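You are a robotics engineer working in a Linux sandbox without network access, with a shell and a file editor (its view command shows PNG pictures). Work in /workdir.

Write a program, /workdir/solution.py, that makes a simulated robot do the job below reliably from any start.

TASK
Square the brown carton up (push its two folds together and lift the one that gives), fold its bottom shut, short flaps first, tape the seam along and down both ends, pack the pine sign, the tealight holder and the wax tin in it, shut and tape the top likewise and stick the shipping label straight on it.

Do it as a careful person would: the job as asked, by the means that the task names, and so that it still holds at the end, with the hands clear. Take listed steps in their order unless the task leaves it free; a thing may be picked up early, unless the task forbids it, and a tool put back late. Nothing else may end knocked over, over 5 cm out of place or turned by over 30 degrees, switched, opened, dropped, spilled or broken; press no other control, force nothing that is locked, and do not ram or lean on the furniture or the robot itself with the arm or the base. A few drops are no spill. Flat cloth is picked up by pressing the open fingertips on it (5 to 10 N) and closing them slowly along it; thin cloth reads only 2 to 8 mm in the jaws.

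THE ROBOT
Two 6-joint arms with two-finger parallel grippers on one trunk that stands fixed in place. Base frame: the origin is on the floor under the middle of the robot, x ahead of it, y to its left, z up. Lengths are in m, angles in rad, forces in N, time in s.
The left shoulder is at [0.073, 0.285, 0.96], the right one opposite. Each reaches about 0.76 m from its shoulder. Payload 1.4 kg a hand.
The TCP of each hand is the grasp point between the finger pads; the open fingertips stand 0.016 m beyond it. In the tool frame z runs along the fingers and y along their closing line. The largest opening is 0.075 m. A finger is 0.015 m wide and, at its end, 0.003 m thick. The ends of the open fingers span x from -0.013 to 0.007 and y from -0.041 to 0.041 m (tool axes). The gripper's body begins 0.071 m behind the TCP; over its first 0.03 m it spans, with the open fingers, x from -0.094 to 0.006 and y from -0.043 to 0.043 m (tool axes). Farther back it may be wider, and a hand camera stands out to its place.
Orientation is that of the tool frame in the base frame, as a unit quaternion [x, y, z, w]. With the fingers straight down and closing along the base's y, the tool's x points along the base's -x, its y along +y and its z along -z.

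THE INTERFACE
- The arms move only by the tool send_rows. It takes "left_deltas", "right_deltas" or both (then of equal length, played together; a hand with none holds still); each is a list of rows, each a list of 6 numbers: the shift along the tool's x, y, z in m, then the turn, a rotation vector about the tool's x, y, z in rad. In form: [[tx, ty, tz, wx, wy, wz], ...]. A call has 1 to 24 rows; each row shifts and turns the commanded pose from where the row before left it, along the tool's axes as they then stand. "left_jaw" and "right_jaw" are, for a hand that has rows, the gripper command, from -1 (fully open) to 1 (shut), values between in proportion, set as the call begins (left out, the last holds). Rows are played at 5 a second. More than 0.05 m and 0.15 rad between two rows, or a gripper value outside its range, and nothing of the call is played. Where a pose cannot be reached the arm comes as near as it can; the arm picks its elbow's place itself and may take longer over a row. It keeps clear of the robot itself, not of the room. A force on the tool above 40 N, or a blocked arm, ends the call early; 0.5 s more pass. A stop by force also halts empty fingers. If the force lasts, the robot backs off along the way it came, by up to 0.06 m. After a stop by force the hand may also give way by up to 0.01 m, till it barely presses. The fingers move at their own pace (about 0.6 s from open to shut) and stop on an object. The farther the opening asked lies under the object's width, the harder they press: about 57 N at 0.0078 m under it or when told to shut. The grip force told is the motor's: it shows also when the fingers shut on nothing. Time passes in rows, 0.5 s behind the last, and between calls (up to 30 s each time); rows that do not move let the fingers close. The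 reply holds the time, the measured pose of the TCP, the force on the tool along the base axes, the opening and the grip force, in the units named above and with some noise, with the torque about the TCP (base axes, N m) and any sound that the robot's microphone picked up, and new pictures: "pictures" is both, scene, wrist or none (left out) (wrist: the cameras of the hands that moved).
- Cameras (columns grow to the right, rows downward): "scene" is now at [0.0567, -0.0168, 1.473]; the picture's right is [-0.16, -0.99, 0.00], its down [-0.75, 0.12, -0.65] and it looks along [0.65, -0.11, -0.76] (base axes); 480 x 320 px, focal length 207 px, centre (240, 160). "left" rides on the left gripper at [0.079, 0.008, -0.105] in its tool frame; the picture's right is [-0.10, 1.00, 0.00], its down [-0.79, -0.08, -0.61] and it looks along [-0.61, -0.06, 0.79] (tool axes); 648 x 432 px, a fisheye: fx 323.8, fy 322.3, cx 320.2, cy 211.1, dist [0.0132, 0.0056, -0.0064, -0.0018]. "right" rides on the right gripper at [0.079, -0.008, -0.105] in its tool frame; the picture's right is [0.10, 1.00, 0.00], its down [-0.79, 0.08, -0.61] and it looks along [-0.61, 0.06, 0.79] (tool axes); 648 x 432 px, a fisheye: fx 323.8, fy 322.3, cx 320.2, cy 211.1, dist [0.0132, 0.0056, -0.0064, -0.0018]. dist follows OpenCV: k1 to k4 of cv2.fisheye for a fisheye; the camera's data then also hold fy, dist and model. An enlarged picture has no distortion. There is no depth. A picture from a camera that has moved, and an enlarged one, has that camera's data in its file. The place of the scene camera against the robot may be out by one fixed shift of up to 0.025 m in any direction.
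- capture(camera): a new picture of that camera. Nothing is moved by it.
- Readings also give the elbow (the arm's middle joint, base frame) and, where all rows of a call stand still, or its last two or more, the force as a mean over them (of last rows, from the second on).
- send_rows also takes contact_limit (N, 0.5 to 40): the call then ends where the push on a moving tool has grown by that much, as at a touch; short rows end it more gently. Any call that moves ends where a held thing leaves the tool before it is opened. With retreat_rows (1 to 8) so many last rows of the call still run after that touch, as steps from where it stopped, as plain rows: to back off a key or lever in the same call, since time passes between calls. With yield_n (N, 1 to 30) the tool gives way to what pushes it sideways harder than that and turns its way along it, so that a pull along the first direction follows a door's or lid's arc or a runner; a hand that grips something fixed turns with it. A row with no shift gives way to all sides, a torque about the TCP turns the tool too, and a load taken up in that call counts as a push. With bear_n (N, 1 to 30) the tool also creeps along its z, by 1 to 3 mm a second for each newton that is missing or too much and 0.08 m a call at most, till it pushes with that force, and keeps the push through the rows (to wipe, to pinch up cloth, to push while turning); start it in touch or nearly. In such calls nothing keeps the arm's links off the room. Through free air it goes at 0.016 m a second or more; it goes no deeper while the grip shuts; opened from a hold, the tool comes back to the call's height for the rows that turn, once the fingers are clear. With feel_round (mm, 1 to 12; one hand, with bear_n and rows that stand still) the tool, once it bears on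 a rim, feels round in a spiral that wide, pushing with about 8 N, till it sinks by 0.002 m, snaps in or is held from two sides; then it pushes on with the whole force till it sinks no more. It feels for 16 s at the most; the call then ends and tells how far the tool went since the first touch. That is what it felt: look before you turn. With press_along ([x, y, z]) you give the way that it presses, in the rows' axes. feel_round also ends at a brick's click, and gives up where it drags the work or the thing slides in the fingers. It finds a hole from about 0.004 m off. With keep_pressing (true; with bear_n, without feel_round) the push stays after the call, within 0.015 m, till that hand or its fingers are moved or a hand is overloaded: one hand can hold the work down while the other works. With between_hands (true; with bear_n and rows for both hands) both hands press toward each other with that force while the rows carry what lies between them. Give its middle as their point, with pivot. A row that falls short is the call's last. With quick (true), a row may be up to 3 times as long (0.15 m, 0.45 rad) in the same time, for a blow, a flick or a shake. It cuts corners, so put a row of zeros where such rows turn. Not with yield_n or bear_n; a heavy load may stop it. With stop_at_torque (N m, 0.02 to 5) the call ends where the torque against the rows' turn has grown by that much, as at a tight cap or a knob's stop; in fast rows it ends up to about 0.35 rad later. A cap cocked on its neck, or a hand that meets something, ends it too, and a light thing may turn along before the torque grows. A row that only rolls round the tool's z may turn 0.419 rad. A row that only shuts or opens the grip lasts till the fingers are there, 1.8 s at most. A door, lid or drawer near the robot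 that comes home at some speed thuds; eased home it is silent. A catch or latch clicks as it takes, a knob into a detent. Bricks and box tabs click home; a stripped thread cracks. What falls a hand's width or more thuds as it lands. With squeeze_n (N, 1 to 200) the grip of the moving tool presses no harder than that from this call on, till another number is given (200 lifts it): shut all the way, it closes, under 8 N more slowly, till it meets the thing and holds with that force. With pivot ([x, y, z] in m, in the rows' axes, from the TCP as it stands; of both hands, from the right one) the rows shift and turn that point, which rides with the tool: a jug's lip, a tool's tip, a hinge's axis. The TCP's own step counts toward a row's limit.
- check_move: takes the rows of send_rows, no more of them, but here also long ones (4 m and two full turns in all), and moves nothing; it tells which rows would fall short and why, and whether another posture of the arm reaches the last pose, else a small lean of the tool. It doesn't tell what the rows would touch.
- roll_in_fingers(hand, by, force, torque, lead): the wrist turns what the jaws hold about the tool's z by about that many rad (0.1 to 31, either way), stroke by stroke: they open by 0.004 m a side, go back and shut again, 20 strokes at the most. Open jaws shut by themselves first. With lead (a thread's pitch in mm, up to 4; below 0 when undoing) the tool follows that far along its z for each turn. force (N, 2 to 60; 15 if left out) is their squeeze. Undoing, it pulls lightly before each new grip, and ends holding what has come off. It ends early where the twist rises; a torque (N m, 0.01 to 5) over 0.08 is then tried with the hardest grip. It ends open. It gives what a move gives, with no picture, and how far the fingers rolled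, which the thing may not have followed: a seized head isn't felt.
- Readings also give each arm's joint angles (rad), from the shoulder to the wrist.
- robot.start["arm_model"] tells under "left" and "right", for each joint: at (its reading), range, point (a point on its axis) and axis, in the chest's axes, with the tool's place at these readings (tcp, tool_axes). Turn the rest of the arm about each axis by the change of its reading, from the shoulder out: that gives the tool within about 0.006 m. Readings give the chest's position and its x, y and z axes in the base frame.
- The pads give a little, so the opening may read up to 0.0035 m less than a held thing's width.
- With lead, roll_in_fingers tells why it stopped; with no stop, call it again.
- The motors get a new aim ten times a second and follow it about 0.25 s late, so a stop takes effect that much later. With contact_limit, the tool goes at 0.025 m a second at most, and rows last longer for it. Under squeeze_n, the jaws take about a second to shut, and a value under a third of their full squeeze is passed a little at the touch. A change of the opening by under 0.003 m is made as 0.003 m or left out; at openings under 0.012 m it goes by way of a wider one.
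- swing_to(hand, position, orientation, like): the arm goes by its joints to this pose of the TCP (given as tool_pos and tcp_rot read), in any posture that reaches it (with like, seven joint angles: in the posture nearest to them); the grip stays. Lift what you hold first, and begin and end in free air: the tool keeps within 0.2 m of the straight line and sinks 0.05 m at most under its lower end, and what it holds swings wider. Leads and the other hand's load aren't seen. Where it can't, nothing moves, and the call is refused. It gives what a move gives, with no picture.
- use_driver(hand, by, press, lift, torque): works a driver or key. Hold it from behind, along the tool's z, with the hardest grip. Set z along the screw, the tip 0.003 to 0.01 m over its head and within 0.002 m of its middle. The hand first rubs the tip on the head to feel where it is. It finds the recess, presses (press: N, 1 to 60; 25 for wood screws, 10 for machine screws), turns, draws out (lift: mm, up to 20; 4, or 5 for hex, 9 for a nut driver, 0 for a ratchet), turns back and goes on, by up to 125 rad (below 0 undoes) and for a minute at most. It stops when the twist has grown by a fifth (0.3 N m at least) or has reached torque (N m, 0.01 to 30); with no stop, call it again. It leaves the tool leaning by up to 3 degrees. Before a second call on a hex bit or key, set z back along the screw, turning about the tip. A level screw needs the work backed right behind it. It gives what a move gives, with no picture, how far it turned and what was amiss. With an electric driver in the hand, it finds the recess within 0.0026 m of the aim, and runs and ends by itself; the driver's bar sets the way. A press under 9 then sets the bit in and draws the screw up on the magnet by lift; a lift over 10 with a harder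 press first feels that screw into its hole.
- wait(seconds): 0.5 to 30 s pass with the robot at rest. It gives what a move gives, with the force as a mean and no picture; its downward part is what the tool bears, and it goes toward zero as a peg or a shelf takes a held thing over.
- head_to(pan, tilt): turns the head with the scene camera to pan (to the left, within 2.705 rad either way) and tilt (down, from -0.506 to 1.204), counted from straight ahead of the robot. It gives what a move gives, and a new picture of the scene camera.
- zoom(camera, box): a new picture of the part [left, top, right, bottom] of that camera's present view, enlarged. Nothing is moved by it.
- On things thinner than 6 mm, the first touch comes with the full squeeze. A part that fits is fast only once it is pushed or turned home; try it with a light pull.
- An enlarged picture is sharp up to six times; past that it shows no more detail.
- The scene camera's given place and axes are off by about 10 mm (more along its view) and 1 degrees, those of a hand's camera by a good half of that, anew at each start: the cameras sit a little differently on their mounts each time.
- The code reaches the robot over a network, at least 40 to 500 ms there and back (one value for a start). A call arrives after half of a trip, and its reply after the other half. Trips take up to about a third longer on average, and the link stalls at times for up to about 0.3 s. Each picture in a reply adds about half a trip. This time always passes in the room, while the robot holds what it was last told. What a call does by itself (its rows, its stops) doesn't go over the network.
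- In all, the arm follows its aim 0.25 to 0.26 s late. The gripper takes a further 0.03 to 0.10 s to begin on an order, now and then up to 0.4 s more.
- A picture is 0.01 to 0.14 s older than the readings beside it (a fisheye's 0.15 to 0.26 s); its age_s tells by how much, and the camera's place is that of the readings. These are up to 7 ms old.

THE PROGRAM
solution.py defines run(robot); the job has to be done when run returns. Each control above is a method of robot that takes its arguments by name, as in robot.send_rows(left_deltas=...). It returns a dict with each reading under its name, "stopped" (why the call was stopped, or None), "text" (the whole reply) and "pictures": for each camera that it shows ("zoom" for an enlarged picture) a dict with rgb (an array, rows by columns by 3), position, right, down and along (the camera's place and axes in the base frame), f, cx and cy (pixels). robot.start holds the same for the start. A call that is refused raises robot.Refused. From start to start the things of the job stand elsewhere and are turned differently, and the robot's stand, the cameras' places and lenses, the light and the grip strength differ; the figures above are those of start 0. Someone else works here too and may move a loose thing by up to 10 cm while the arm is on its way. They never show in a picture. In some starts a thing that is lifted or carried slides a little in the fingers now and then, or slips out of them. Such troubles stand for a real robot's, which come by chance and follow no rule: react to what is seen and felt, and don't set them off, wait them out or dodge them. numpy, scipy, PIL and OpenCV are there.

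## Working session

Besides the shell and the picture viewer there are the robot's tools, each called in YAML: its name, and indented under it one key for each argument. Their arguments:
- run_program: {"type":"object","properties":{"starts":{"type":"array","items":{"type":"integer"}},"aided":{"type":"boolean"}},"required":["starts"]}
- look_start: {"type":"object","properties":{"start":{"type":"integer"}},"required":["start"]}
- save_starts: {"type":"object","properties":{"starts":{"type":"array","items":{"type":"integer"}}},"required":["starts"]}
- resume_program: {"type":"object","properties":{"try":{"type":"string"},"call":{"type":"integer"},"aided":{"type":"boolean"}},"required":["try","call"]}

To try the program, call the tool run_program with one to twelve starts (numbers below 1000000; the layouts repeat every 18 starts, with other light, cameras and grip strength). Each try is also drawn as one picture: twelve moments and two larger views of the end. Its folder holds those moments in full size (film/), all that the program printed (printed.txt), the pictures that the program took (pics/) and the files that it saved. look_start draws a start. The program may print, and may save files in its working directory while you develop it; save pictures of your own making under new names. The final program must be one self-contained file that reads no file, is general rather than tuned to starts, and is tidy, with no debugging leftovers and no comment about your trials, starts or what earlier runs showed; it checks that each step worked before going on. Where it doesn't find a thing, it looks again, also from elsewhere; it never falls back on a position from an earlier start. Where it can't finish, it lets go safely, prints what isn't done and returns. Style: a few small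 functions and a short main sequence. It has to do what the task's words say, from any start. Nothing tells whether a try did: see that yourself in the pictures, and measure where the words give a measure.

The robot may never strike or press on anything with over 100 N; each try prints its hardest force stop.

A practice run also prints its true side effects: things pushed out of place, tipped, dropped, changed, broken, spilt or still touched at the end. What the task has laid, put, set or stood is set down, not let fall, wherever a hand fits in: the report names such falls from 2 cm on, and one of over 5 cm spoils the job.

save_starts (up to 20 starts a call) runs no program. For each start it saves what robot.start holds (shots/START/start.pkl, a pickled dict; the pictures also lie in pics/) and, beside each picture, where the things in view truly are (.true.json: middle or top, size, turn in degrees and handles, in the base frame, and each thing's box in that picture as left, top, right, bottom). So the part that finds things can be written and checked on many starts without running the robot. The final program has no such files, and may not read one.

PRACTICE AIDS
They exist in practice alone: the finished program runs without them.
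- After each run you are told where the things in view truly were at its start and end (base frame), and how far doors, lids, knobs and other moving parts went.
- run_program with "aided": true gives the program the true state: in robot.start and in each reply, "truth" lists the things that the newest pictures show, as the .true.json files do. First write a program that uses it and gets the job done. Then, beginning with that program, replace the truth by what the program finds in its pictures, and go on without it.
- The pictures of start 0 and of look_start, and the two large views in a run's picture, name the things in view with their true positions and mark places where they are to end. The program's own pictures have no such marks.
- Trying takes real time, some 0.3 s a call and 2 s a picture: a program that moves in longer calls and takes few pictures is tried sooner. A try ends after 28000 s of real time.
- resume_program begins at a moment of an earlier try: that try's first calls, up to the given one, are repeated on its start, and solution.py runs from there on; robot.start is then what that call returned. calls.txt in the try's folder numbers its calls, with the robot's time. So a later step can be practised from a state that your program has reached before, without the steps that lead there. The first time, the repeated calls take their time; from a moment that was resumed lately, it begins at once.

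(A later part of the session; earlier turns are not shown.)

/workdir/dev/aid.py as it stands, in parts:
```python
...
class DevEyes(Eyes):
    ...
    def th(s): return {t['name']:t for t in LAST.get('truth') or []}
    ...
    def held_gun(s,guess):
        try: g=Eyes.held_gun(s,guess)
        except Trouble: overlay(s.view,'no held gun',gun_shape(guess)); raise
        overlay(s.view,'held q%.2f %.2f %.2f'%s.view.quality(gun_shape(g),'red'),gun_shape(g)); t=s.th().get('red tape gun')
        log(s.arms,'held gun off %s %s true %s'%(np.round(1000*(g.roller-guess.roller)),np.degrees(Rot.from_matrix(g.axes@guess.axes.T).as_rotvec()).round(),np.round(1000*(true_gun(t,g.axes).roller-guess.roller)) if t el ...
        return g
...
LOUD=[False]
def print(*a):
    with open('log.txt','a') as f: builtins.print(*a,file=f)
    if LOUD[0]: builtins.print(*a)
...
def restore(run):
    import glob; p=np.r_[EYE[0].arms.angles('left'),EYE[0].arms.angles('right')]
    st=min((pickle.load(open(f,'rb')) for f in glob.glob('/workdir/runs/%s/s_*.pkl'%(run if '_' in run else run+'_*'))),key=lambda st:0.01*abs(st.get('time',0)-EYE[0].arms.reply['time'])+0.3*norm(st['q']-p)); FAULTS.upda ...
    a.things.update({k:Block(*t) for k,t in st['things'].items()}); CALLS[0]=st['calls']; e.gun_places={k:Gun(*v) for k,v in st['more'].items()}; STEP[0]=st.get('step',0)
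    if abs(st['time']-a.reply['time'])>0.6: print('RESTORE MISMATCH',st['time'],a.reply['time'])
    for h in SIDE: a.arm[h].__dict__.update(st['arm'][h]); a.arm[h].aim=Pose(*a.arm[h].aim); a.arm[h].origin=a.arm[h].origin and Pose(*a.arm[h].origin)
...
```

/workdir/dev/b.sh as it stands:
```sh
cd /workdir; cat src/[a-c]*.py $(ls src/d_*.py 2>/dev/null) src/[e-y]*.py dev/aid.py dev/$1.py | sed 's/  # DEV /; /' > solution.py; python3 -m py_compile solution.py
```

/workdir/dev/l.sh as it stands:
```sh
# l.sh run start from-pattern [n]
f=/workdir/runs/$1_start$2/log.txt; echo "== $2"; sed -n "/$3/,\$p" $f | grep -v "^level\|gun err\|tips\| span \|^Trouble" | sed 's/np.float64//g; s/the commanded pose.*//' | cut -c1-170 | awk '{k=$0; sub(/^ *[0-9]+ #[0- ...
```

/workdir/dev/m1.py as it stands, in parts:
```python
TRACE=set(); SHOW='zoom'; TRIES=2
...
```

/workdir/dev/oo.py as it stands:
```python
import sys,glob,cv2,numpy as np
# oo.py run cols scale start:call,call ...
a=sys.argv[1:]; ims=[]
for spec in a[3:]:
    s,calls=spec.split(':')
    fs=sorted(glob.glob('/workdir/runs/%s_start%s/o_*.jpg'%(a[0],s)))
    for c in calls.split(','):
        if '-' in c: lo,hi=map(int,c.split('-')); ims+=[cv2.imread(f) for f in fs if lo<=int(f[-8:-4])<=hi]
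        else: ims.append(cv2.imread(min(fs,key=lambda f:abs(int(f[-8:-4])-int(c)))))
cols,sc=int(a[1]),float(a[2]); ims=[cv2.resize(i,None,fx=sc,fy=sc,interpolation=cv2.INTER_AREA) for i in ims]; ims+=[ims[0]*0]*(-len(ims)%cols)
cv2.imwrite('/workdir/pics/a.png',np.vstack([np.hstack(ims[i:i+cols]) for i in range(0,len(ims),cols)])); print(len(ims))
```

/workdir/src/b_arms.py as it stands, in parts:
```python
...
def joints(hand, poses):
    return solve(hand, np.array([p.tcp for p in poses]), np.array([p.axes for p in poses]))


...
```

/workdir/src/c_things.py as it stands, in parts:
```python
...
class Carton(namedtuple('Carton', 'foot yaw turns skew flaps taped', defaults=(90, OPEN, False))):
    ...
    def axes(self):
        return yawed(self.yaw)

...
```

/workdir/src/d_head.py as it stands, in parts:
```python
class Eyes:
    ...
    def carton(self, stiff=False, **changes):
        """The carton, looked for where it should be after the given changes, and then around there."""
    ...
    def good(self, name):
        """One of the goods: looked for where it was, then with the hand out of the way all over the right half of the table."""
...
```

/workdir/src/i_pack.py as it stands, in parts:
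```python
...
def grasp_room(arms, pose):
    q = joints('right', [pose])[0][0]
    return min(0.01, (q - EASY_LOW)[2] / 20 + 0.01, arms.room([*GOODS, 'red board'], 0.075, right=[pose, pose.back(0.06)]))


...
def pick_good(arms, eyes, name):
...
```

View /workdir/pics/a.png

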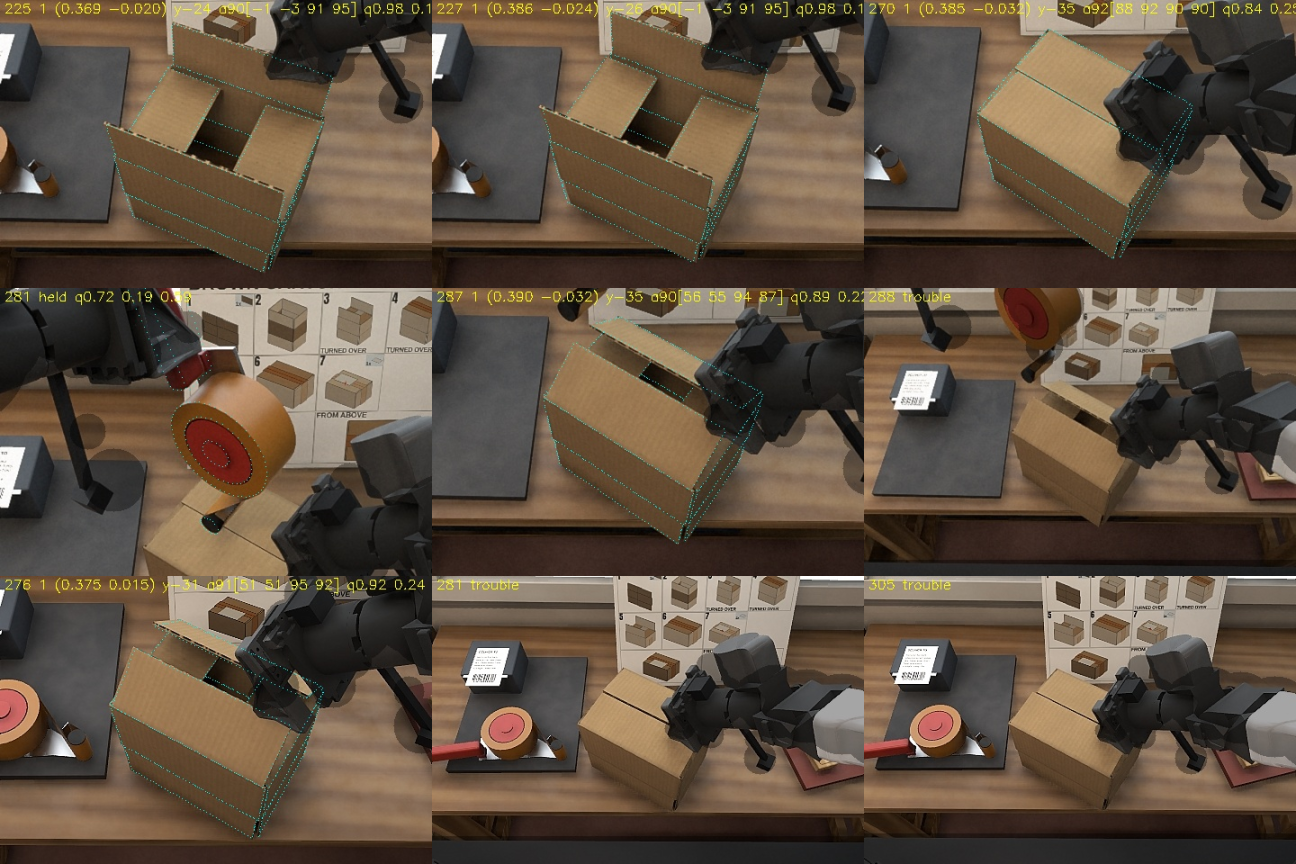

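```bash
cd /workdir && for s in 101 104 108 109 110 111 112 113 114 116; do echo "== $s"; grep -A6 -B2 "> tack" runs/188_start$s/log.txt | grep -v "^--\|pick_gun" | cut -c1-110 | sed 's/^ *[0-9]* #/#/; s/ *#/#/' | tr '\n' ' ' | sed 's/held gun off/\nH/g; s/heard: //g'; echo; done; cat src/d_head.py
```

```text
== 101
#262 
H [ -6. -12.   2.] [-3.  1.  1.] true [ 3. -1.  0.] #262 > tack #264 rip #265 rip, rip #266 snap #268 BOX 1 (0.389 0.022) y-29 a91[87 91 90 90] TRUE 1 (0.390 0.024) y-30 a90[91 91 97 98] #269 BOX 1 (0.389 0.022) y-29 a90[90 90 90 90] TRUE 1 (0.390 0.024) y-30 a90[91 91 97 98] #274 
H [5. 5. 1.] [ 2. -1.  0.] true [8. 9. 1.] #499 BOX 3 (0.394 0.020) y-27 a90[87 92 90 90] TRUE 3 (0.396 0.021) y-27 a90[91 91 96 96] #502 
H [  6. -13.  -0.] [-3. -2.  2.] true [14. -6. -0.] #502 > tack #504 rip #505 rip, rip #506 snap #508 BOX 3 (0.398 0.023) y-27 a90[87 92 90 90] TRUE 3 (0.400 0.024) y-27 a90[91 91 97 98] #509 BOX 3 (0.398 0.023) y-27 a90[90 90 90 90] TRUE 3 (0.400 0.024) y-27 a90[91 91 97 98] #514 
H [ 0. -1. -2.] [ 1. -1. -1.] true [ 6.  4. -5.] 
== 104
#272 BOX 1 (0.349 -0.012) y-27 a92[87 92 90 89] TRUE 1 (0.349 -0.014) y-27 a92[91 90 93 97] #275 
H [-2.  2. -1.] [ 0. -1. -1.] true [-3.  1.  4.] #275 > tack #277 rip #278 rip #279 snap #281 BOX 1 (0.351 -0.012) y-27 a92[87 92 90 89] TRUE 1 (0.351 -0.014) y-27 a92[91 90 94 98] #282 BOX 1 (0.350 -0.013) y-27 a90[90 90 90 90] TRUE 1 (0.351 -0.014) y-27 a92[91 90 94 98] #287 
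H [-3. -1. -1.] [-0. -0.  0.] true [-3. -3.  3.] #526 BOX 3 (0.355 -0.019) y-26 a90[81 93 90 90] TRUE 3 (0.357 -0.020) y-26 a92[91 91 96 96] #529 
H [ 1.  1. -2.] [ 0. -1. -1.] true [-1. -0.  4.] #529 > tack #531 rip #532 rip #533 snap #535 BOX 3 (0.360 -0.014) y-26 a90[87 93 90 90] TRUE 3 (0.361 -0.016) y-26 a91[90 91 95 97] #536 BOX 3 (0.360 -0.014) y-26 a90[90 90 90 90] TRUE 3 (0.361 -0.016) y-26 a91[90 91 95 97] #541 
H [-3. -0. -0.] [ 0. -0.  1.] true [-4. -2.  5.] 
== 108
#275 
H [ -8. -11.  -1.] [-3.  1.  1.] true [-2. -1. -3.] #275 > tack #277 rip #278 rip #279 snap #281 BOX 1 (0.372 -0.004) y-34 a97[89 90 90 84] TRUE 1 (0.365 -0.009) y-34 a92[90 90 92 95] #282 BOX 1 (0.367 -0.012) y-34 a90[90 90 90 90] #287 
H [-4.  9.  0.] [ 3.  1. -1.] true [-5. 15.  1.] #509 
H [-6. -8. -2.] [-2.  1.  1.] true [-2. -1. -4.] #509 > tack #511 rip #512 rip #513 snap #516 BOX 3 (0.390 -0.005) y-30 a90[90 90 90 90] #521 
H [-2.  3. -1.] [ 2.  0. -1.] true [-1. 10. -1.] #521 > run_strip 
== 109
#274 
H [-2. -2. -8.] [-0. -2. -0.] true [-1. -0. -1.] #274 > tack #276 rip #277 rip #278 rip, snap #280 BOX 1 (0.399 0.033) y-28 a92[87 93 90 90] #281 BOX 1 (0.398 0.032) y-28 a90[90 90 90 90] #286 
H [ 2. -3. -0.] [ 0. -1.  2.] true [-1. -1.  5.] #525 BOX 3 (0.398 0.024) y-26 a90[84 93 90 90] TRUE 3 (0.399 0.024) y-27 a92[90 90 92 94] #528 
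H [-5.  3. -8.] [ 2. -1.  0.] true [-7.  2. -2.] #528 > tack #530 rip #531 rip #532 snap #534 BOX 3 (0.399 0.025) y-26 a90[87 92 90 91] #535 BOX 3 (0.400 0.026) y-26 a90[90 90 90 90] #540 
H [-1. -5.  0.] [-2. -0.  2.] true [-1. -1.  5.] 
== 110
#281 
H [-2.  6. -4.] [ 1. -1. -1.] true [-3. -2.  1.] #281 > tack #283 rip #285 snap #286 rip #287 BOX 1 (0.390 -0.032) y-35 a90[56 55 94 87] TRUE 1 (0.389 -0.037) y-35 a90[53 55 93 95] Trouble shutting and taping the bottom: the tack does not hold #287 T seal: the tack does not hold 
== 111
#263 BOX 1 (0.387 0.017) y-31 a90[87 91 90 90] TRUE 1 (0.387 0.023) y-31 a91[90 90 94 93] #266 
H [  5. -19.  11.] [-5.  1.  2.] true [ 8.  0. 11.] #266 > tack #268 rip #269 rip, rip #270 snap #272 BOX 1 (0.392 0.021) y-31 a90[87 91 90 90] TRUE 1 (0.392 0.027) y-31 a91[90 91 94 93] #273 BOX 1 (0.393 0.021) y-31 a90[90 90 90 90] #278 
H [ 0.  7. -2.] [ 2. -1.  1.] true [ 2. 19. -0.] #495 BOX 3 (0.387 0.020) y-27 a90[88 93 90 86] TRUE 3 (0.388 0.026) y-27 a91[91 91 96 97] #498 
H [  3. -18.  11.] [-5.  1.  1.] true [ 8.  2. 10.] #498 > tack #500 rip #501 rip #502 snap #504 BOX 3 (0.391 0.023) y-27 a90[88 93 90 85] TRUE 3 (0.392 0.029) y-27 a91[91 91 97 98] #505 BOX 3 (0.391 0.023) y-27 a90[90 90 90 90] TRUE 3 (0.392 0.029) y-27 a91[91 91 97 98] #510 
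H [4. 2. 1.] [ 1. -1. -1.] true [ 5. 19.  3.] 
== 112
#257 BOX 1 (0.445 -0.031) y-30 a88[87 91 90 90] TRUE 1 (0.442 -0.023) y-30 a88[90 90 95 94] #260 
H [-1.  1. -5.] [ 1. -1.  1.] true [-6.  7. -1.] #260 > tack #262 rip #263 rip #264 snap #266 BOX 1 (0.446 -0.030) y-30 a88[87 90 90 90] TRUE 1 (0.443 -0.022) y-30 a88[90 90 95 94] #267 BOX 1 (0.446 -0.029) y-30 a90[90 90 90 90] TRUE 1 (0.443 -0.022) y-30 a88[90 90 95 94] #272 
H [-3. -4. -2.] [-0.  0. -0.] true [-9.  6.  2.] #494 BOX 3 (0.441 -0.018) y-29 a90[88 91 90 90] TRUE 3 (0.440 -0.009) y-29 a88[91 90 94 96] #497 
H [-3.  2. -7.] [ 2. -1.  1.] true [-7.  8. -2.] #497 > tack #499 rip #500 rip, rip #501 snap #503 BOX 3 (0.442 -0.017) y-29 a90[89 93 90 90] TRUE 3 (0.441 -0.009) y-29 a89[91 90 94 97] #504 BOX 3 (0.442 -0.017) y-29 a90[90 90 90 90] TRUE 3 (0.441 -0.009) y-29 a89[91 90 94 97] #509 
H [-2. -4. -1.] [-1. -0.  0.] true [-6.  3.  3.] 
== 113
#268 
H [-5. -1. -4.] [ 0. -0.  0.] true [-3.  2. -2.] #268 > tack #270 rip #271 rip #272 snap #274 BOX 1 (0.391 0.022) y-30 a91[87 91 90 90] TRUE 1 (0.392 0.024) y-31 a91[91 90 94 96] #275 BOX 1 (0.391 0.022) y-30 a90[90 90 90 90] TRUE 1 (0.392 0.024) y-31 a91[91 90 94 96] #280 
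H [-2. -7. -1.] [-1. -0.  0.] true [-0.  1.  3.] #509 BOX 3 (0.383 0.025) y-31 a90[87 93 90 90] TRUE 3 (0.385 0.027) y-31 a91[91 91 94 96] #512 
H [-2.  1. -3.] [ 0. -0.  1.] true [-2.  4.  1.] #512 > tack #514 rip #515 rip #516 snap #518 BOX 3 (0.386 0.027) y-31 a90[86 93 90 90] TRUE 3 (0.387 0.029) y-31 a91[90 91 95 96] #519 BOX 3 (0.386 0.027) y-31 a90[90 90 90 90] TRUE 3 (0.387 0.029) y-31 a91[90 91 95 96] #524 
H [-3. -5.  0.] [-1.  0.  0.] true [-0.  2.  3.] 
== 114
#315 BOX 1 (0.406 0.040) y-28 a89[86 94 90 90] TRUE 1 (0.405 0.037) y-27 a87[90 90 92 96] #318 
H [-3.  0. -5.] [ 1. -0.  1.] true [-3. -2. -6.] #318 > tack #320 rip #321 rip #322 rip, snap #324 BOX 1 (0.411 0.040) y-27 a88[86 91 90 90] TRUE 1 (0.410 0.039) y-27 a87[90 90 92 96] #325 BOX 1 (0.412 0.041) y-28 a90[90 90 90 90] TRUE 1 (0.410 0.039) y-27 a87[90 90 92 96] #330 
H [-3. -2.  0.] [-1.  1.  1.] true [-2.  0. -2.] #557 BOX 3 (0.399 0.028) y-32 a90[87 91 90 90] TRUE 3 (0.400 0.029) y-32 a88[90 90 93 97] #560 
H [-4.  1. -5.] [ 1. -0.  1.] true [-4. -2. -6.] #560 > tack #562 rip #563 rip #564 snap #566 BOX 3 (0.400 0.029) y-32 a90[87 32 82 84] TRUE 3 (0.401 0.030) y-32 a88[90 90 93 97] Trouble shutting and taping the top: the tack does not hold #566 T seal: the tack does not hold #653 BOX 3 (0.410 0.046) y-28 a90[87 92 90 90] TRUE 3 (0.411 0.047) y-29 a87[90 90 93 97] #656 
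H [-5. -2. -4.] [-0.  0.  1.] true [-3. -1. -7.] #656 > tack #658 rip #659 rip, rip #660 snap #662 BOX 3 (0.419 0.056) y-28 a90[87 92 90 90] TRUE 3 (0.420 0.057) y-29 a87[90 90 93 97] #663 BOX 3 (0.419 0.056) y-28 a90[90 90 90 90] TRUE 3 (0.420 0.057) y-29 a87[90 90 93 97] #668 
H [-0. -2. -0.] [-1. -0.  1.] true [-0. -0. -2.] 
== 116
#280 
H [ 3. -2. -5.] [-1. -3.  1.] true [10. -6. -2.] #280 > tack #282 rip #283 rip #284 snap #286 BOX 1 (0.395 0.022) y-29 a92[87 91 90 90] TRUE 1 (0.401 0.019) y-29 a92[90 90 94 96] #287 BOX 1 (0.395 0.021) y-29 a90[90 90 90 90] TRUE 1 (0.401 0.019) y-29 a92[90 90 94 96] Q 0.92 0.16 0.8 #288 BOX 1 (0.395 0.021) y-29 a90[90 90 90 90] TRUE 1 (0.401 0.019) y-29 a92[90 90 94 96] #552 BOX 3 (0.388 0.025) y-28 a90[87 93 90 90] TRUE 3 (0.394 0.020) y-29 a92[90 90 92 96] #555 
H [-2.  2. -4.] [ 0. -1. -0.] true [ 3. -2. -1.] #555 > tack #557 rip #558 rip #559 snap #561 BOX 3 (0.393 0.030) y-28 a90[87 93 90 90] TRUE 3 (0.400 0.025) y-28 a92[90 90 92 96] #562 BOX 3 (0.393 0.030) y-28 a90[90 90 90 90] TRUE 3 (0.400 0.025) y-28 a92[90 90 92 96] #567 
H [-4. -0. -1.] [0. 0. 0.] true [ 2. -5.  2.] 
class Eyes:
    """The head camera, and what is known of the things on the table."""

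    def __init__(self, robot, arms):
        self.robot, self.arms, self.things = robot, arms, arms.things
        self.mount, self.whole, self.site, self.fed_label, self.label_side = np.zeros(6), None, None, None, None
        self.box, self.or_else, self.lying_gun, self.gun_places = Carton(on_table([0.4, 0]), 0, LYING, FLAT), [], None, {}

    def hidden(self, with_load=True):
        return np.vstack([self.arms.body(hand)[:None if with_load else BODY_BALLS] for hand in SIDE])

    def overview(self):
        self.whole = View(self.robot.head_to(pan=0, tilt=1.0)['pictures']['scene'], self.mount, None, self.hidden())
        return self.whole

    def look(self, point, size, with_load=True):
        """An enlarged picture that reaches size up and down from a point."""
        half = min(160, size * self.whole.focal / ((point - self.whole.eye) @ self.whole.axes[:, 2])) * np.array([1.5, 1])
        middle = np.clip(self.whole.project(point), half, [480, 320] - half)
        reply = self.robot.zoom(camera='scene', box=[int(v) for v in (*(middle - half), *(middle + half))])
        hidden = self.hidden(with_load)
        return View(reply['pictures']['zoom'], self.mount, self.whole, hidden[norm(hidden[:, :3] - self.whole.eye) < norm(point - self.whole.eye) + size / 2])

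    def board(self, name, size, colour, near, swing):
        middle = self.whole.peak(colour, BOARD, 0.22, near, (0.28, 0.32))
        view, shape = self.look(middle, 0.24), slab(size, TABLE)
        x = fit(view, shape, colour, [*middle[:2], 0], 0.08, swing)
        if view.quality(shape(x), colour)[1] > 0.08:
            self.things[name] = standing(x, size, TABLE)
        expect(name in self.things, f'the {name} is not found')
        return view, shape, x

    def take_stock(self):
        """Find everything anew; gives the sights that the camera can be checked by."""
        self.overview()
        sights = [self.board('black board', BLACK_BOARD, 'black', (0.5, 0.38), 30),
                  self.board('red board', RED_BOARD, 'maroon', (0.45, -0.4), 90),
                  self.find_carton(self.whole.peak('card', TABLE + 0.03, 0.25, (0.42, 0), (0.25, 0.4)))]
        middle, board = self.box.middle, self.things['black board']
        self.things['feeder'] = Block(board.middle + board.axes @ [0.083, 0.072, 0.045], board.axes, np.array([0.069, 0.06, 0.0375]))
        self.things['leaflet'] = leaflet(fit(self.whole, leaflet_shape, 'grey', [middle[0] + 0.2, middle[1], 0], 0.13, 5))
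        self.gun()
        return sights

    def survey(self):
        """Find the things, and how the camera sits: by the things' sizes and by the robot's own plate."""
        self.mount[0] -= plate_offset(self.overview())
        self.mount = calibrate(self.take_stock() + [(self.whole, plate_shape, ZERO)], self.mount)
        self.take_stock()

    def gauge_arms(self):
        """The arms are not quite where they read. Find their faults from how their cameras and the head see the leaflet."""
        arms, sheet = self.arms, self.things['leaflet']
        head = self.look(sheet.middle - 0.1 * sheet.axes[:, 0], 0.2)
        sheet = leaflet(head.refine(leaflet_shape, [*(sheet.middle - sheet.axes @ [0.1, 0, 0.154])[:2], yaw_of(sheet.axes[:, 0])], [0.01, 0.01, 3]))
        head_marks, shots = marks(head.picture['rgb'], head.project, sheet), []
        for hand in SIDE:
            for pose in gauging_poses(arms, hand):
                with contextlib.suppress(Trouble):
                    arms.travel(**{hand: pose})
                    arms.reply = self.robot.wait(seconds=0.5)
                    picture = self.robot.capture(camera=hand)['pictures'][hand]
                    shots.append(hand_shot(hand, arms.angles(hand), picture, head, head_marks, sheet))
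            arms.park(hand)
            expect(sum(shot.hand == hand for shot in shots) >= 7, f'the {hand} hand does not see the leaflet')
        faults, miss = arm_faults(shots, head.eye, sheet)  # DEV print('gauge', len(shots), round(miss, 2), np.degrees(faults[:, :6]).round(1).tolist(), (1000 * faults[:, 6:]).round().tolist())
        expect(miss < 2.5, 'the arms are not gauged')
        self.mount[1] -= faults[:, 7].mean()
        faults[:, 7] -= faults[:, 7].mean()
        for hand, fault in zip(SIDE, faults):
            q = solve(hand, arms.aim(hand).tcp, arms.aim(hand).axes)[0]
            FAULTS[hand] = fault
            arms.arm[hand].aim = Pose(*chain(hand, q)[:2], ZERO, ZERO)

    def foresee(self, **changes):
        self.box = self.box._replace(**changes)
        self.things['carton'] = self.box.block()

    def shows_carton(self, view, box, plainly):
        shown, edges, colour = view.quality(solid(box.faces()), 'card')
        return shown > 0.25 and (edges > 0.16 and colour > 0.25 or not plainly and edges > 0.085 and colour > 0.5)

    def carton_place(self):
        """The carton, when only its place can have changed."""
        return self.carton(stiff=True)

    def carton(self, stiff=False, **changes):
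        """The carton, looked for where it should be after the given changes, and then around there."""
        self.foresee(**changes)
        view = self.look(self.box.block().middle, 0.19)
        box = fit_carton(view, self.box, stiff=stiff)
        if np.abs(np.subtract(box.flaps, self.box.flaps)).max() > 25:
            box = fit_carton(view, box._replace(skew=self.box.skew))
        if self.shows_carton(view, box, True):
            self.foresee(**box._asdict())
            self.or_else = []
        else:
            self.find_carton(self.box.middle, box)
        return self.box

    def find_carton(self, middle, *likely):
        """Look for the carton in a wide picture, in each of the ways that it may lie."""
        view, found = self.look(middle, 0.27), list(likely)
        for box in (self.box, *self.or_else):
            for skew in {LYING: (FLAT, 32, 54, 83), BOTTOM_UP: (90, 45)[:1 + (max(box.flaps) < 30)]}.get(box.turns, [90]):
                guess = box._replace(foot=on_table(middle), skew=skew)
                found.append(fit_carton(view, guess._replace(foot=2 * guess.foot - on_table(guess.middle)), 0.11, 40))
            found.append(fit_carton(view, box))
        box = max(found, key=lambda box: view.merit(solid(box.faces()), 'card') * (1.15 if any(box is other for other in likely) else 1))
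        expect(self.shows_carton(view, box, False), 'the carton is not found')
        self.box = box
        self.foresee()
        return view, lambda x: solid(box._replace(foot=on_table(x), yaw=x[2], skew=FLAT).faces()), carton_numbers(box)[:3]

    def good(self, name):
        """One of the goods: looked for where it was, then with the hand out of the way all over the right half of the table."""
        def on_board(point):
            return board.gap(on_table(point) + 0.005 * UP) < 0

        def sought(middle, reach, confined):
            view = self.look(middle, max(reach, 0.11) + 0.05)
            view.ground = view.outline(board.corners([0.02, 0.02, 0.035])) if confined else 1 - view.outline(self.box.corners())
            x = fit(view, good_shape(name, BOARD), colour, [*middle[:2], yaw_of(was.axes[:, 0])], reach, swing)
            foot = BOARD if on_board(x) else TABLE
            x = fit(view, good_shape(name, foot), colour, x, 0.016, min(swing, 5))
            shown, edges, coloured = view.quality(good_shape(name, foot)(x), colour)  # DEV overlay(view, '%s q%.2f %.2f %.2f' % (name, shown, edges, coloured), good_shape(name, foot)(x))
            if shown > 0.3 and edges > (0.17 if confined or reach < 0.02 else 0.24) and coloured > 0.33:
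                self.things[name] = standing(x, GOODS[name], foot)
                return True
            return was is not board and norm(x[:2] - was.middle[:2]) < 0.008 and edges > 0.06 and coloured > 0.33

        board = self.things['red board']
        was, (colour, swing) = self.things.get(name, board), COLOUR_AND_SWING[name]
        if sought(was.middle, 0.11 if on_board(was.middle) else 0.012, on_board(was.middle)):
            return self.things[name]
        for aside in (0.5, 0.12):
            self.arms.park('right', aside=aside)
            if any(sought(board.middle + y * LEFT, 0.2, confined) for y, confined in ((0, True), (0, False), (0.25, False))):
                return self.things[name]
        raise Trouble(f'the {name} is not found')

    def label(self):
        """The label on its feeder; its x points away from the robot."""
        was, shape = self.things.get('label', self.things['feeder']), slab(LABEL, LABEL_HEIGHT)
        view = self.look(was.middle, 0.15)
        x = fit(view, shape, 'white', [*view.peak('white', LABEL_HEIGHT, 0.07, was.middle, (0.11, 0.11))[:2], yaw_of(was.axes[:, 0])], 0.024, 15)
        shown, edges, coloured = view.quality(shape(x), 'white')  # DEV overlay(view, 'label q%.2f %.2f %.2f' % (shown, edges, coloured), shape(x)); print('label', x)
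        expect(shown > 0.3 and edges > 0.15 and coloured > 0.5, 'the label is not found')
        self.things['label'] = standing(x, LABEL, LABEL_HEIGHT)
        self.fed_label = self.fed_label or self.things['label']
        return self.things['label']

    def label_waits(self):
        with contextlib.suppress(Trouble):
            return self.label()

    def held_label(self, tcp, axes):
        """The middle of the hanging label's free end, and the way that it points."""
        view, edge = self.look(tcp + 0.05 * axes[:, 2], 0.11, with_load=False), tcp - 0.004 * axes[:, 2]
        x = np.array([*edge[:2], yaw_of(axes[:, 2]), edge[2], 0, -np.degrees(np.arcsin(axes[2, 2])), 20])
        x = view.search(hanging_label, x, view.paint('white'), 0.02, 10, 0.004)[0]
        x = view.refine(hanging_label, x, [0.01, 0.01, 4, 0.003, 3, 5, 10], (8, 6, 3, 2))
        shown, edges, coloured = view.quality(hanging_label(x), 'white')  # DEV overlay(view, 'held q%.2f %.2f %.2f' % (shown, edges, coloured), hanging_label(x)); print('held label', x, self.th().get('shipping label'))
        expect(edges > 0.15 and coloured > 0.4, 'the label is not seen in the hand')
        start, run = hanging_label(x)[1][-1]
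        return start + run / 2, x[2]

    def stuck_label(self, place):
        """By how much the label that lies near a place on the carton is askew."""
        view, shape = self.look(place, 0.12), slab(LABEL, place[2] - 0.002)
        x = fit(view, shape, 'white', [*place[:2], self.box.yaw + 90], 0.04, 20)  # DEV overlay(view, 'stuck q%.2f %.2f %.2f' % view.quality(shape(x), 'white'), shape(x)); print('stuck', np.round(1000 * (x[:2] - place[:2])), round(x[2] - 90 - self.box.yaw, 1), self.th().get('shipping label'))
        expect(view.quality(shape(x), 'white')[2] > 0.5, 'the label is not on the carton')
        return x[2] - 90 - self.box.yaw

    def foresee_gun(self, gun):
        self.lying_gun, self.things['gun'] = gun, gun.block()

    def gun(self):
        """The lying gun, looked for where it should be and by its red hub."""
        def shape(x):
            return gun_shape(lying_gun(x))

        board = self.things['black board'].middle
        view = self.look(board, 0.22)
        found = [fit(view, shape, 'red', [*view.peak('red', BOARD + 0.055, 0.075, board, (0.28, 0.28))[:2], 0], 0.009, 180)]
        if self.lying_gun:
            known = np.array([*self.lying_gun.hub[:2], yaw_of(self.lying_gun.axes[:, 0])])
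            found += [known, fit(view, shape, 'red', known, 0.012, 5)]
        x = max(found, key=lambda x: view.merit(shape(x), 'red'))
        expect(view.quality(shape(x), 'red')[1] > 0.14, 'the tape gun is not found')
        self.foresee_gun(lying_gun(x))
        return self.lying_gun

    def held_gun(self, guess):
        view = self.look(guess.roller + guess.axes @ [-0.1, 0.03, 0], 0.14, with_load=False)
        gun = fit_held_gun(view, guess, self.arms.where('left', ZERO))
        expect(self.arms.gap('left') > 0.012 and view.quality(gun_shape(gun), 'red')[2] > 0.25, 'the tape gun is not seen in the hand')
        return gun
```

```bash
cd /workdir && grep -h "^Trouble" runs/188_start117/log.txt | cut -c1-420; for s in 101 104 108 109 110 111 112 113 114 115 116 117; do echo -n "$s: "; grep "shut_long" runs/188_start$s/defl.txt | head -3 | cut -d' ' -f1,4- | tr '\n' '|'; echo; done; python3 dev/oo.py 188 3 0.9 114:566 115:405-431
```

```text
Trouble squaring the carton up: the arm was stopped: stopped in row 9 (right hand): the force on the tool passed its limit at 40 N (the readings are from after the stop); the commanded pose is now the measured one
Trouble shutting and taping the bottom: the arm was stopped: stopped in row 3 (right hand): the arm was blocked (hand on something outside); the commanded pose is now the measured one
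Trouble shutting and taping the bottom: the arm was stopped: stopped in row 3 (right hand): the arm was blocked (hand on something outside); the commanded pose is now the measured one
101: 248 54 0.17 8.0 11.3|249 100 0.33 16.0 20.2|250 103 0.35 17.0 23.1|
104: 261 56 0.18 8.0 11.1|262 100 0.33 16.0 22.7|263 103 0.36 17.0 26.4|
108: 261 56 0.19 8.0 11.1|262 107 0.37 16.0 20.0|263 115 0.40 17.0 19.8|
109: 260 52 0.17 8.0 10.9|261 97 0.33 16.0 21.2|262 100 0.35 17.0 23.7|
110: 267 50 0.18 8.0 10.1|268 96 0.33 16.0 21.8|269 100 0.36 17.0 24.4|
111: 252 53 0.18 8.0 9.4|253 98 0.34 16.0 20.3|254 101 0.36 17.0 21.9|
112: 246 56 0.19 8.0 11.8|247 102 0.34 16.0 21.6|248 104 0.36 17.0 22.6|
113: 254 54 0.19 8.0 9.7|255 100 0.35 16.0 20.7|256 104 0.37 17.0 21.4|
114: 304 64 0.21 8.0 12.1|305 115 0.39 16.0 19.1|306 120 0.41 17.0 20.0|
115: 246 47 0.16 8.0 9.9|247 92 0.32 16.0 19.7|248 92 0.33 17.0 19.7|
116: 266 54 0.18 8.0 10.3|267 102 0.35 16.0 21.0|268 106 0.37 17.0 23.2|
117: 278 59 0.21 8.0 11.0|279 110 0.39 16.0 18.7|302 55 0.19 8.0 11.0|
18
```

```bash
cd /workdir && ls runs/188_start115/o_04* | tr '\n' ' ' | sed 's/runs.188_start115.o_0//g; s/.jpg//g'; python3 dev/oo.py 188 3 0.9 114:566 115:403-413,431; sh dev/l.sh 188 115 "STEP 11" 20; cat src/i_pack.py
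```

```text
405 406 407 408 410 413 421 422 423 425 426 427 429 430 431 432 9
== 115
 737 #405 STEP 11 packing the wax tin
 737 #405 > pick_good
#412 T pack>pick_good: the wax tin is not between the fingers
 746 #413 > let_go
 755 #421 BOX 3 (0.414 -0.081) y-0 a90[  6  -8 -27 -21] ?
 755 #422 > pick_good
#431 T pack>pick_good>good: the wax tin is not found
FAILED step 11 #432
# ---------------------------------------------------------------- packing

# How a thing may be gripped (height, offsets, turns), and where it is put (how far from the middle, the hand's lean, on what level).
Stowage = namedtuple('Stowage', 'grip offs spins across tilt level')
STOWAGE = {'pine sign': Stowage(0.005, (0, -0.02, 0.02), (0, 180), 0.032, 16, 0.008),
           'tealight holder': Stowage(0.022, (0,), (0, 90, 180, 270), -0.028, -14, 0.013),
           'wax tin': Stowage(0.009, (0,), range(0, 360, 15), 0.032, 14, 0.027)}
FINGER_BACKS = np.array([(x, k * y, z) for k in (-1, 1) for *xs, y, z in ((-0.013, 0.007, 0.041, 0.016), (-0.022, 0.007, 0.05, -0.015)) for x in xs])


def packing_place(arms, eyes):
    """As near to the right shoulder as the goods' board allows."""
    def at(y):
        return Carton(on_table([eyes.site[0], y]), 0, UPRIGHT)

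    return at(*best(lambda y: min(board_gaps(arms, at(y))[1], 0.03) - 0.2 * abs(y + 0.08), np.arange(-0.08, 0.04, 0.01))).foot


def to_neighbours(arms, name, points):
    return min([1] + [arms.things[other].gap(points).min() for other in GOODS if other in arms.things and other != name])


def grasp_room(arms, pose):
    q = joints('right', [pose])[0][0]
    return min(0.01, (q - EASY_LOW)[2] / 20 + 0.01, arms.room([*GOODS, 'red board'], 0.075, right=[pose, pose.back(0.06)]))


def best_grasp(arms, name, good):
    """A grasp by its sides, from above, where its neighbours leave room for the fingers."""
    def grasp(off, spin, ahead, aside):
        axes = good.axes @ yawed(spin) @ turn(LEFT, -ahead) @ turn(AHEAD, aside) @ down()
        return Pose(good.middle + good.axes @ [off, 0, plan.grip + 0.015 * sin(abs(aside)) - good.half[2]], axes)

    def merit(off, spin, ahead, aside):
        pose = grasp(off, spin, ahead, aside)
        beside = min(0.012, to_neighbours(arms, name, pose.tcp + FINGER_BACKS @ pose.axes.T))
        return grasp_room(arms, pose) + beside / 2 - 0.1 * abs(off) - 0.0002 * abs(ahead) - 0.0001 * abs(aside)

    plan = STOWAGE[name]
    return grasp(*best(merit, plan.offs, plan.spins, (0, -7, 7), (0, -7, 7)))


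def draw_near(arms, eyes, name):
    """Drag a thing that an upright hand cannot reach to a better place, with the fingertips on its top."""
    def fingers(good, height, force=0.0):
        axes = yawed(yaw_of(good.middle - root)) @ turn(LEFT, -np.interp(norm((good.middle - root)[:2]), [0.45, 0.62], [10, 42])) @ down()
        return Pose(good.middle + (good.half[2] + height) * UP, axes, -force * UP)

    def moved(x, y):
        return good._replace(middle=good.middle + [x, y, 0])

    def merit(*by):
        to = moved(*by)
        outline = np.vstack([to.corners(), to.middle + np.outer([-1, 0, 1], to.half[0] * to.axes[:, 0]) / 2])
        clear = min(0.025, to_neighbours(arms, name, outline), arms.things['carton'].gap(to.middle) - 0.06)
        return clear - max(0.48, norm((to.middle - root)[:2])) - 3 * max(0, board.gap(on_table(to.middle)) + 0.02) - 0.2 * norm(by)

    root, board = shoulder('right', AS_TOLD), arms.things['red board']
    good = approach(arms, lambda: eyes.good(name), lambda good: dict(right=fingers(good, 0.04)), opening=0)
    goal = moved(*best(merit, *2 * [np.arange(-0.08, 0.081, 0.01)]))
    arms.move(step=0.008, rest=1, right=[fingers(good, 0), fingers(good, -0.006, 4)])
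    arms.move(step=0.008, rest=1, right=fingers(goal, -0.006, 4))
    arms.move(step=0.012, right=[fingers(goal, 0), fingers(goal, 0.05)])
    arms.things[name] = goal


def pick_good(arms, eyes, name):
    length, width, _ = GOODS[name]
    for other in list(GOODS)[list(GOODS).index(name) + 1:]:
        eyes.good(other)
    for _ in range(2):
        if grasp_room(arms, best_grasp(arms, name, eyes.good(name))) < 0.003:
            draw_near(arms, eyes, name)
    good = approach(arms, lambda: eyes.good(name), lambda good: dict(right=best_grasp(arms, name, good).back(0.06)), opening=0.075)
    pose = best_grasp(arms, name, good)
    expect(grasp_room(arms, pose) > -0.004, f'the {name} is out of reach')
    arms.move(step=0.01, rest=1, right=pose)
    expect(arms.lag('right')[2] > -0.009, f'the fingers have come down on the {name}')
    arms.grip(right=0)
    expect(abs(arms.gap('right') - width) < 0.007, f'the {name} is not between the fingers')
    line = good.middle + np.outer([-0.5, 0, 0.5], (length - width) * good.axes[:, 0])
    arms.arm['right'].take([(*((point - pose.tcp) @ pose.axes), 0.03) for point in line], 0.6, ZERO, pose)
    arms.things.pop(name)
    arms.move(step=0.015, right=pose.back(0.05))


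def stow_good(arms, eyes, name):
    """Lower it through the carton's middle, where alone the hand has room, and lean the hand to set it down at one side."""
    def inside(box, k, height, aside=0):
        lowest = plan.level + plan.grip + 0.026 * sin(abs(k * plan.tilt))
        axes = box.axes @ turn(AHEAD, aside) @ turn(LEFT, -k * plan.tilt) @ down(90)
        return Pose(box.foot + k * plan.across * box.across + (lowest + height) * UP, axes)

    def above_carton(box):
        return inside(box, 0, 0.205 - plan.level, *best(lambda aside: min(0.15, joints('right', [inside(box, 0, 0.2, aside)])[1][0]), (0, 4, 8, 12)))

    plan, width = STOWAGE[name], GOODS[name][1]
    box = approach(arms, eyes.carton_place, lambda box: dict(right=above_carton(box)))
    arms.move(step=0.012, rest=1, right=inside(box, 0, 0.125 - plan.level))
    arms.trim('right', AHEAD, LEFT)
    arms.move(step=0.01, rest=1, right=[inside(box, 0.2, 0.07 - plan.level), inside(box, 1, 0.012)])
    arms.trim('right')
    arms.move(step=0.005, rest=2, right=inside(box, 1, -0.004))  # DEV log(arms, 'set %s' % fmt(1000 * arms.lag('right')))
    expect(arms.lag('right')[2] > -0.025 and abs(arms.gap('right') - width) < 0.007, f'the {name} does not get to the bottom')
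    arms.arm['right'].take()
    arms.grip(right=width + 0.009)
    arms.move(step=0.012, right=[inside(box, 1, 0).back(0.035), inside(box, 0.2, 0.09 - plan.level), inside(box, 0, 0.125 - plan.level), above_carton(box)])


def open_up(arms, eyes):
    """Bring the carton near the goods and splay its short flaps, to make room for the hand."""
    ease_short_flaps(arms, eyes, packing_place(arms, eyes), (-70, -25))
    arms.park()


def pack(arms, eyes, name):
    pick_good(arms, eyes, name)
    try:
        stow_good(arms, eyes, name)
    except Trouble:
        if arms.gap('right') > 0.01 or eyes.box.block().gap(on_table(arms.where('right')) + 0.1 * UP) > -0.045:
            raise
        print(f'The {name} has slipped out into the carton.')
        let_go(arms, eyes)
    arms.park('right')  # DEV overlay(eyes.look(eyes.box.middle, 0.12), 'in'); print([(n[:4], fmt(1000 * (t['centre'] - eyes.box.foot)), t['tilt']) for n, t in eyes.th().items() if n in GOODS])
```

View /workdir/pics/a.png

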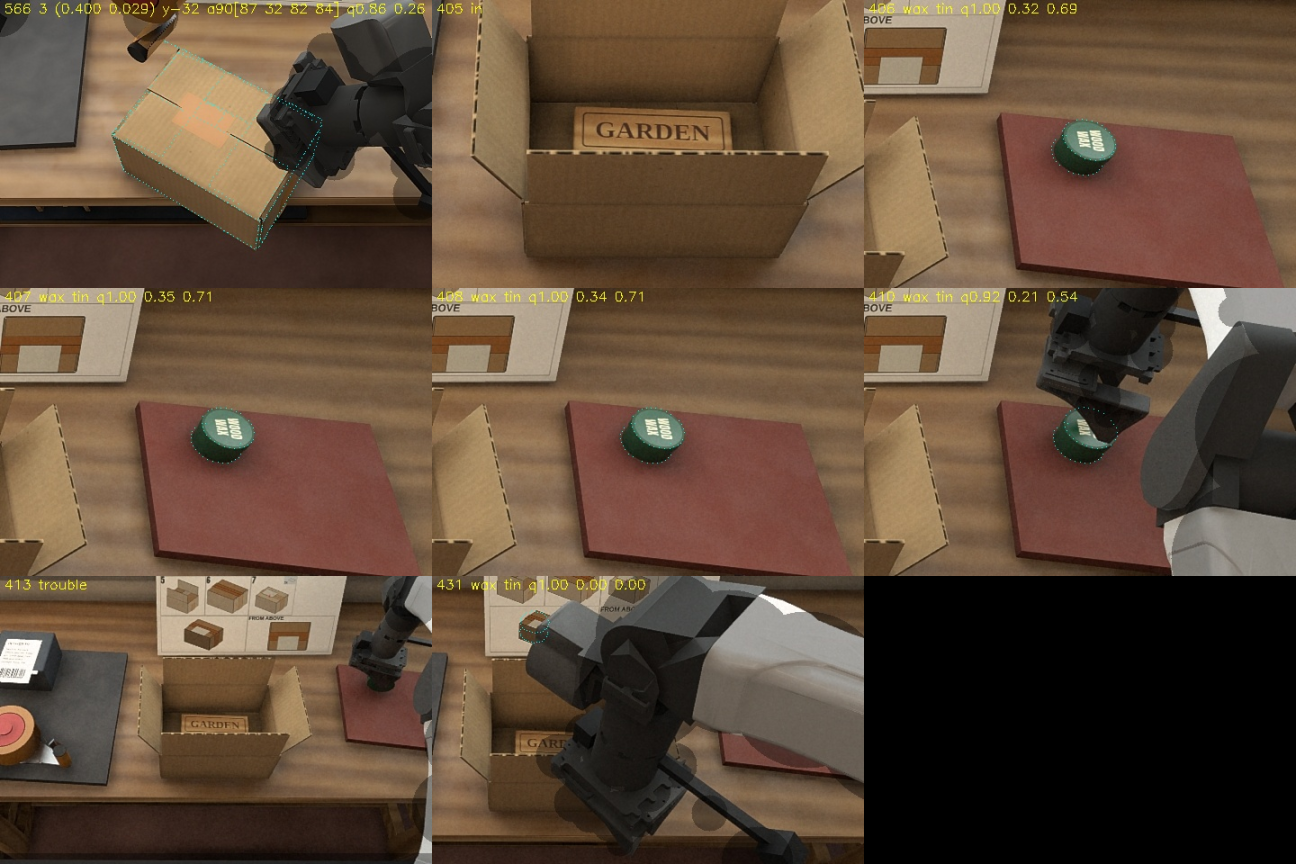

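```bash
cd /workdir && cat > dev/m3.py <<'E'
TRIES=1; TRACE={'pick_good','move','grip'}; SHOW='wrist'; FORCES=True; SPLIT=0; LOCAL=False; LOUD=[1]
_bg=best_grasp
def best_grasp(arms,name,good):
    p=_bg(arms,name,good); t=EYE[0].th().get(name); print('grasp',p.point,p.axes[:,2],p.axes[:,1],joints('right',[p])[0],round(grasp_room(arms,p),4),good.middle,t and t['centre']); return p
def main(arms,eyes):
    restore('188'); eyes.carton()
    pick_good(arms,eyes,'wax tin')
E
sh dev/b.sh m3; grep gauge runs/188_start115/log.txt; grep -n "def approach" -A22 src/e_square.py
```

```text
gauge 22 1.01 [[-0.4, -0.7, -0.2, 4.2, 1.0, -0.5], [-1.2, -0.8, 0.2, 5.4, 0.9, -0.1]] [[21.0, -7.0, -2.0], [23.0, -2.0, -2.0]]
12:def approach(arms, look, poses, **how):
13-    """Bring hands to their poses before a thing, and follow it if it has been moved meanwhile."""
14-    thing = look()
15-    for limit in (0.015, 0.02, 0.025, 0.025):
16-        arms.travel(**poses(thing), **how)
17-        thing = look()
18-        if all(norm(pose.point - arms.aim(hand).point) < limit for hand, pose in poses(thing).items()):
19-            return thing
20-    raise Trouble('it does not stay in its place')
21-
22-
23-def board_gaps(arms, box):
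24-    corners = box.corners() * [1, 1, 0] + (TABLE + 0.007) * UP
25-    return [arms.things[name].gap(corners).min() for name in ('black board', 'red board', 'leaflet')]
26-
27-
28-def fold_room(arms, box):
29-    """How much room the flat carton has, and the hands on the table beside its folds."""
30-    folds = box.foot + np.outer([HALF_LENGTH, -0.255], box.along) + 0.007 * UP
31-    gaps = [2 * (arms.things[name].gap(folds).min() - need) for name, need in (('black board', 0.03), ('red board', 0.052))]
32-    hands = {hand: [Pose(fold + out * box.along - 0.012 * box.across, aimed(box, 0, lean))]
33-             for hand, fold, out, lean in zip(SIDE, folds, (0.013, -0.023), (-22, 43))}
34-    return min(0.015, *gaps, *board_gaps(arms, box), arms.room(['carton'], **hands) + 0.01)
```

resume_program:
  try: "188_start115"
  call: 405
  aided: true

```text
start 115: the program ran to its end; ended at 750 s after 11 calls; force stops 0; side effects: order tin is still touched; picture: runs/189_start115/film.png
truly, at the start (base frame, m): pine sign middle [0.495, -0.566, 0.764], turned 175.0 degrees; brown carton inside top [0.409, -0.025, 0.818], turned -86.0 degrees; tealight holder middle [0.461, -0.44, 0.775], turned 169.0 degrees; wax tin middle [0.558, -0.453, 0.769], turned 173.0 degrees; shipping label middle [0.563, 0.333, 0.83], turned -93.0 degrees; brown carton back bottom flap middle [0.375, -0.177, 0.751], turned to 0.0 degrees (shut 90.0, open 0.0); brown carton left bottom flap middle [0.367, 0.003, 0.748], turned to 0.0 degrees (shut 90.0, open 0.0); brown carton front bottom flap middle [0.365, -0.028, 0.742], turned to 0.0 degrees (shut 90.0, open 0.0); brown carton back wall middle [0.464, -0.171, 0.751], turned to 178.0 degrees (shut 90.0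, open 0.0); brown carton left wall middle [0.452, 0.008, 0.748], turned to 2.0 degrees (shut 90.0, open 0.0); brown carton back top flap middle [0.553, -0.166, 0.751], turned to 0.0 degrees (shut 90.0, open 0.0); brown carton left top flap middle [0.537, 0.014, 0.748], turned to 0.0 degrees (shut 90.0, open 0.0); red tape gun middle [0.484, 0.197, 0.784], turned -3.0 degrees; brown carton front top flap middle [0.543, -0.016, 0.742], turned to 0.0 degrees (shut 90.0, open 0.0); black work board middle [0.494, 0.264, 0.747], turned -93.0 degrees; red work board middle [0.504, -0.496, 0.747], turned 173.0 degrees
truly, at the end (base frame, m): brown carton middle [0.493, -0.076, 0.792], turned -90.0 degrees; pine sign middle [0.446, -0.081, 0.757], turned -92.0 degrees; tealight holder middle [0.382, -0.078, 0.764], turned -91.0 degrees; wax tin middle [0.553, -0.45, 0.782], turned -123.0 degrees; shipping label middle [0.563, 0.333, 0.83], turned -93.0 degrees; red work board middle [0.504, -0.496, 0.747], turned 173.0 degrees; brown carton right top flap middle [0.416, -0.2, 0.873], turned to -25.9 degrees (shut 90.0, open 0.0); brown carton right wall middle [0.416, -0.183, 0.792], turned to 89.8 degrees (shut 90.0, open 0.0); red tape gun middle [0.395, 0.364, 0.784], turned -83.0 degrees; carton leaflet middle [0.751, -0.165, 0.873], turned -89.0 degrees; brown carton front bottom flap middle [0.455, -0.076, 0.742], turned to 90.2 degrees (shut 90.0, open 0.0); brown carton front top flap middle [0.494, -0.076, 0.881], turned to -2.4 degrees (shut 90.0, open 0.0); brown carton back bottom flap middle [0.377, -0.077, 0.742], turned to 90.1 degrees (shut 90.0, open 0.0); brown carton back wall middle [0.339, -0.077, 0.792], turned to 90.2 degrees (shut 90.0, open 0.0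); black work board middle [0.494, 0.264, 0.747], turned -93.0 degrees; brown carton back top flap middle [0.34, -0.077, 0.881], turned to 1.1 degrees (shut 90.0, open 0.0)
truly, parts that move: brown carton back bottom flap turns from 90 (shut) to 0 (open) degrees: 0 at the start, -10.2 to 90.6 on the way, 90.1 at the end; brown carton left bottom flap turns from 90 (shut) to 0 (open) degrees: 0 at the start, -44.2 to 165.7 on the way, 89.9 at the end; brown carton front bottom flap turns from 90 (shut) to 0 (open) degrees: 0 at the start, 0 to 90.6 on the way, 90.2 at the end; brown carton back wall turns from 90 (shut) to 0 (open) degrees: 178 at the start, 45 to 178 on the way, 90.2 at the end; brown carton left wall turns from 90 (shut) to 0 (open) degrees: 2 at the start, 2 to 135 on the way, 89.8 at the end; brown carton back top flap turns from 90 (shut) to 0 (open) degrees: 0 at the start, 0 to 2.9 on the way, 1.1 at the end; brown carton left top flap turns from 90 (shut) to 0 (open) degrees: 0 at the start, -69 to 0.9 on the way, -25.7 at the end; brown carton front top flap turns from 90 (shut) to 0 (open) degrees: 0 at the start, -2.9 to 6.2 on the way, -2.4 at the end
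 737 #406 BOX 3 (0.414 -0.081) y-0 a90[  6  -8 -23 -22] ?
 737 #406 > pick_good
grasp [ 0.556 -0.459  0.764] [ 0.  0. -1.] [-0.925  0.379  0.   ] [[-0.226  1.131  0.903  1.025 -0.016 -1.428]] 0.01 [ 0.556 -0.459  0.769] [0.558, -0.453, 0.769]
grasp [ 0.556 -0.458  0.764] [ 0.  0. -1.] [-0.925  0.379  0.   ] [[-0.224  1.133  0.9    1.026 -0.016 -1.426]] 0.01 [ 0.556 -0.458  0.769] [0.558, -0.453, 0.769]
grasp [ 0.556 -0.457  0.764] [ 0.  0. -1.] [-0.925  0.379  0.   ] [[-0.223  1.13   0.906  1.023 -0.016 -1.425]] 0.01 [ 0.556 -0.457  0.769] [0.558, -0.453, 0.769]
grasp [ 0.556 -0.459  0.764] [ 0.  0. -1.] [-0.925  0.379  0.   ] [[-0.226  1.134  0.898  1.027 -0.016 -1.429]] 0.01 [ 0.556 -0.459  0.769] [0.558, -0.453, 0.769]
grasp [ 0.556 -0.459  0.764] [ 0.  0. -1.] [-0.925  0.379  0.   ] [[-0.226  1.134  0.898  1.027 -0.016 -1.429]] 0.01 [ 0.556 -0.459  0.769] [0.558, -0.453, 0.769]
 745 #413  .pick_ R(7 1 -3)F(2 0 2) T 3 (0.416 -0.076) y0 a90[  6  -2 -23 -26]
 747 #415  .grip R(6 2 -2)F(3 0 5) T 3 (0.416 -0.076) y0 a90[  6  -2 -23 -26]
#415 TROUBLE the wax tin is not between the fingers
```

```bash
cd /workdir && python3 dev/oo.py 189 2 1 115:413-415
```

```text
2
```

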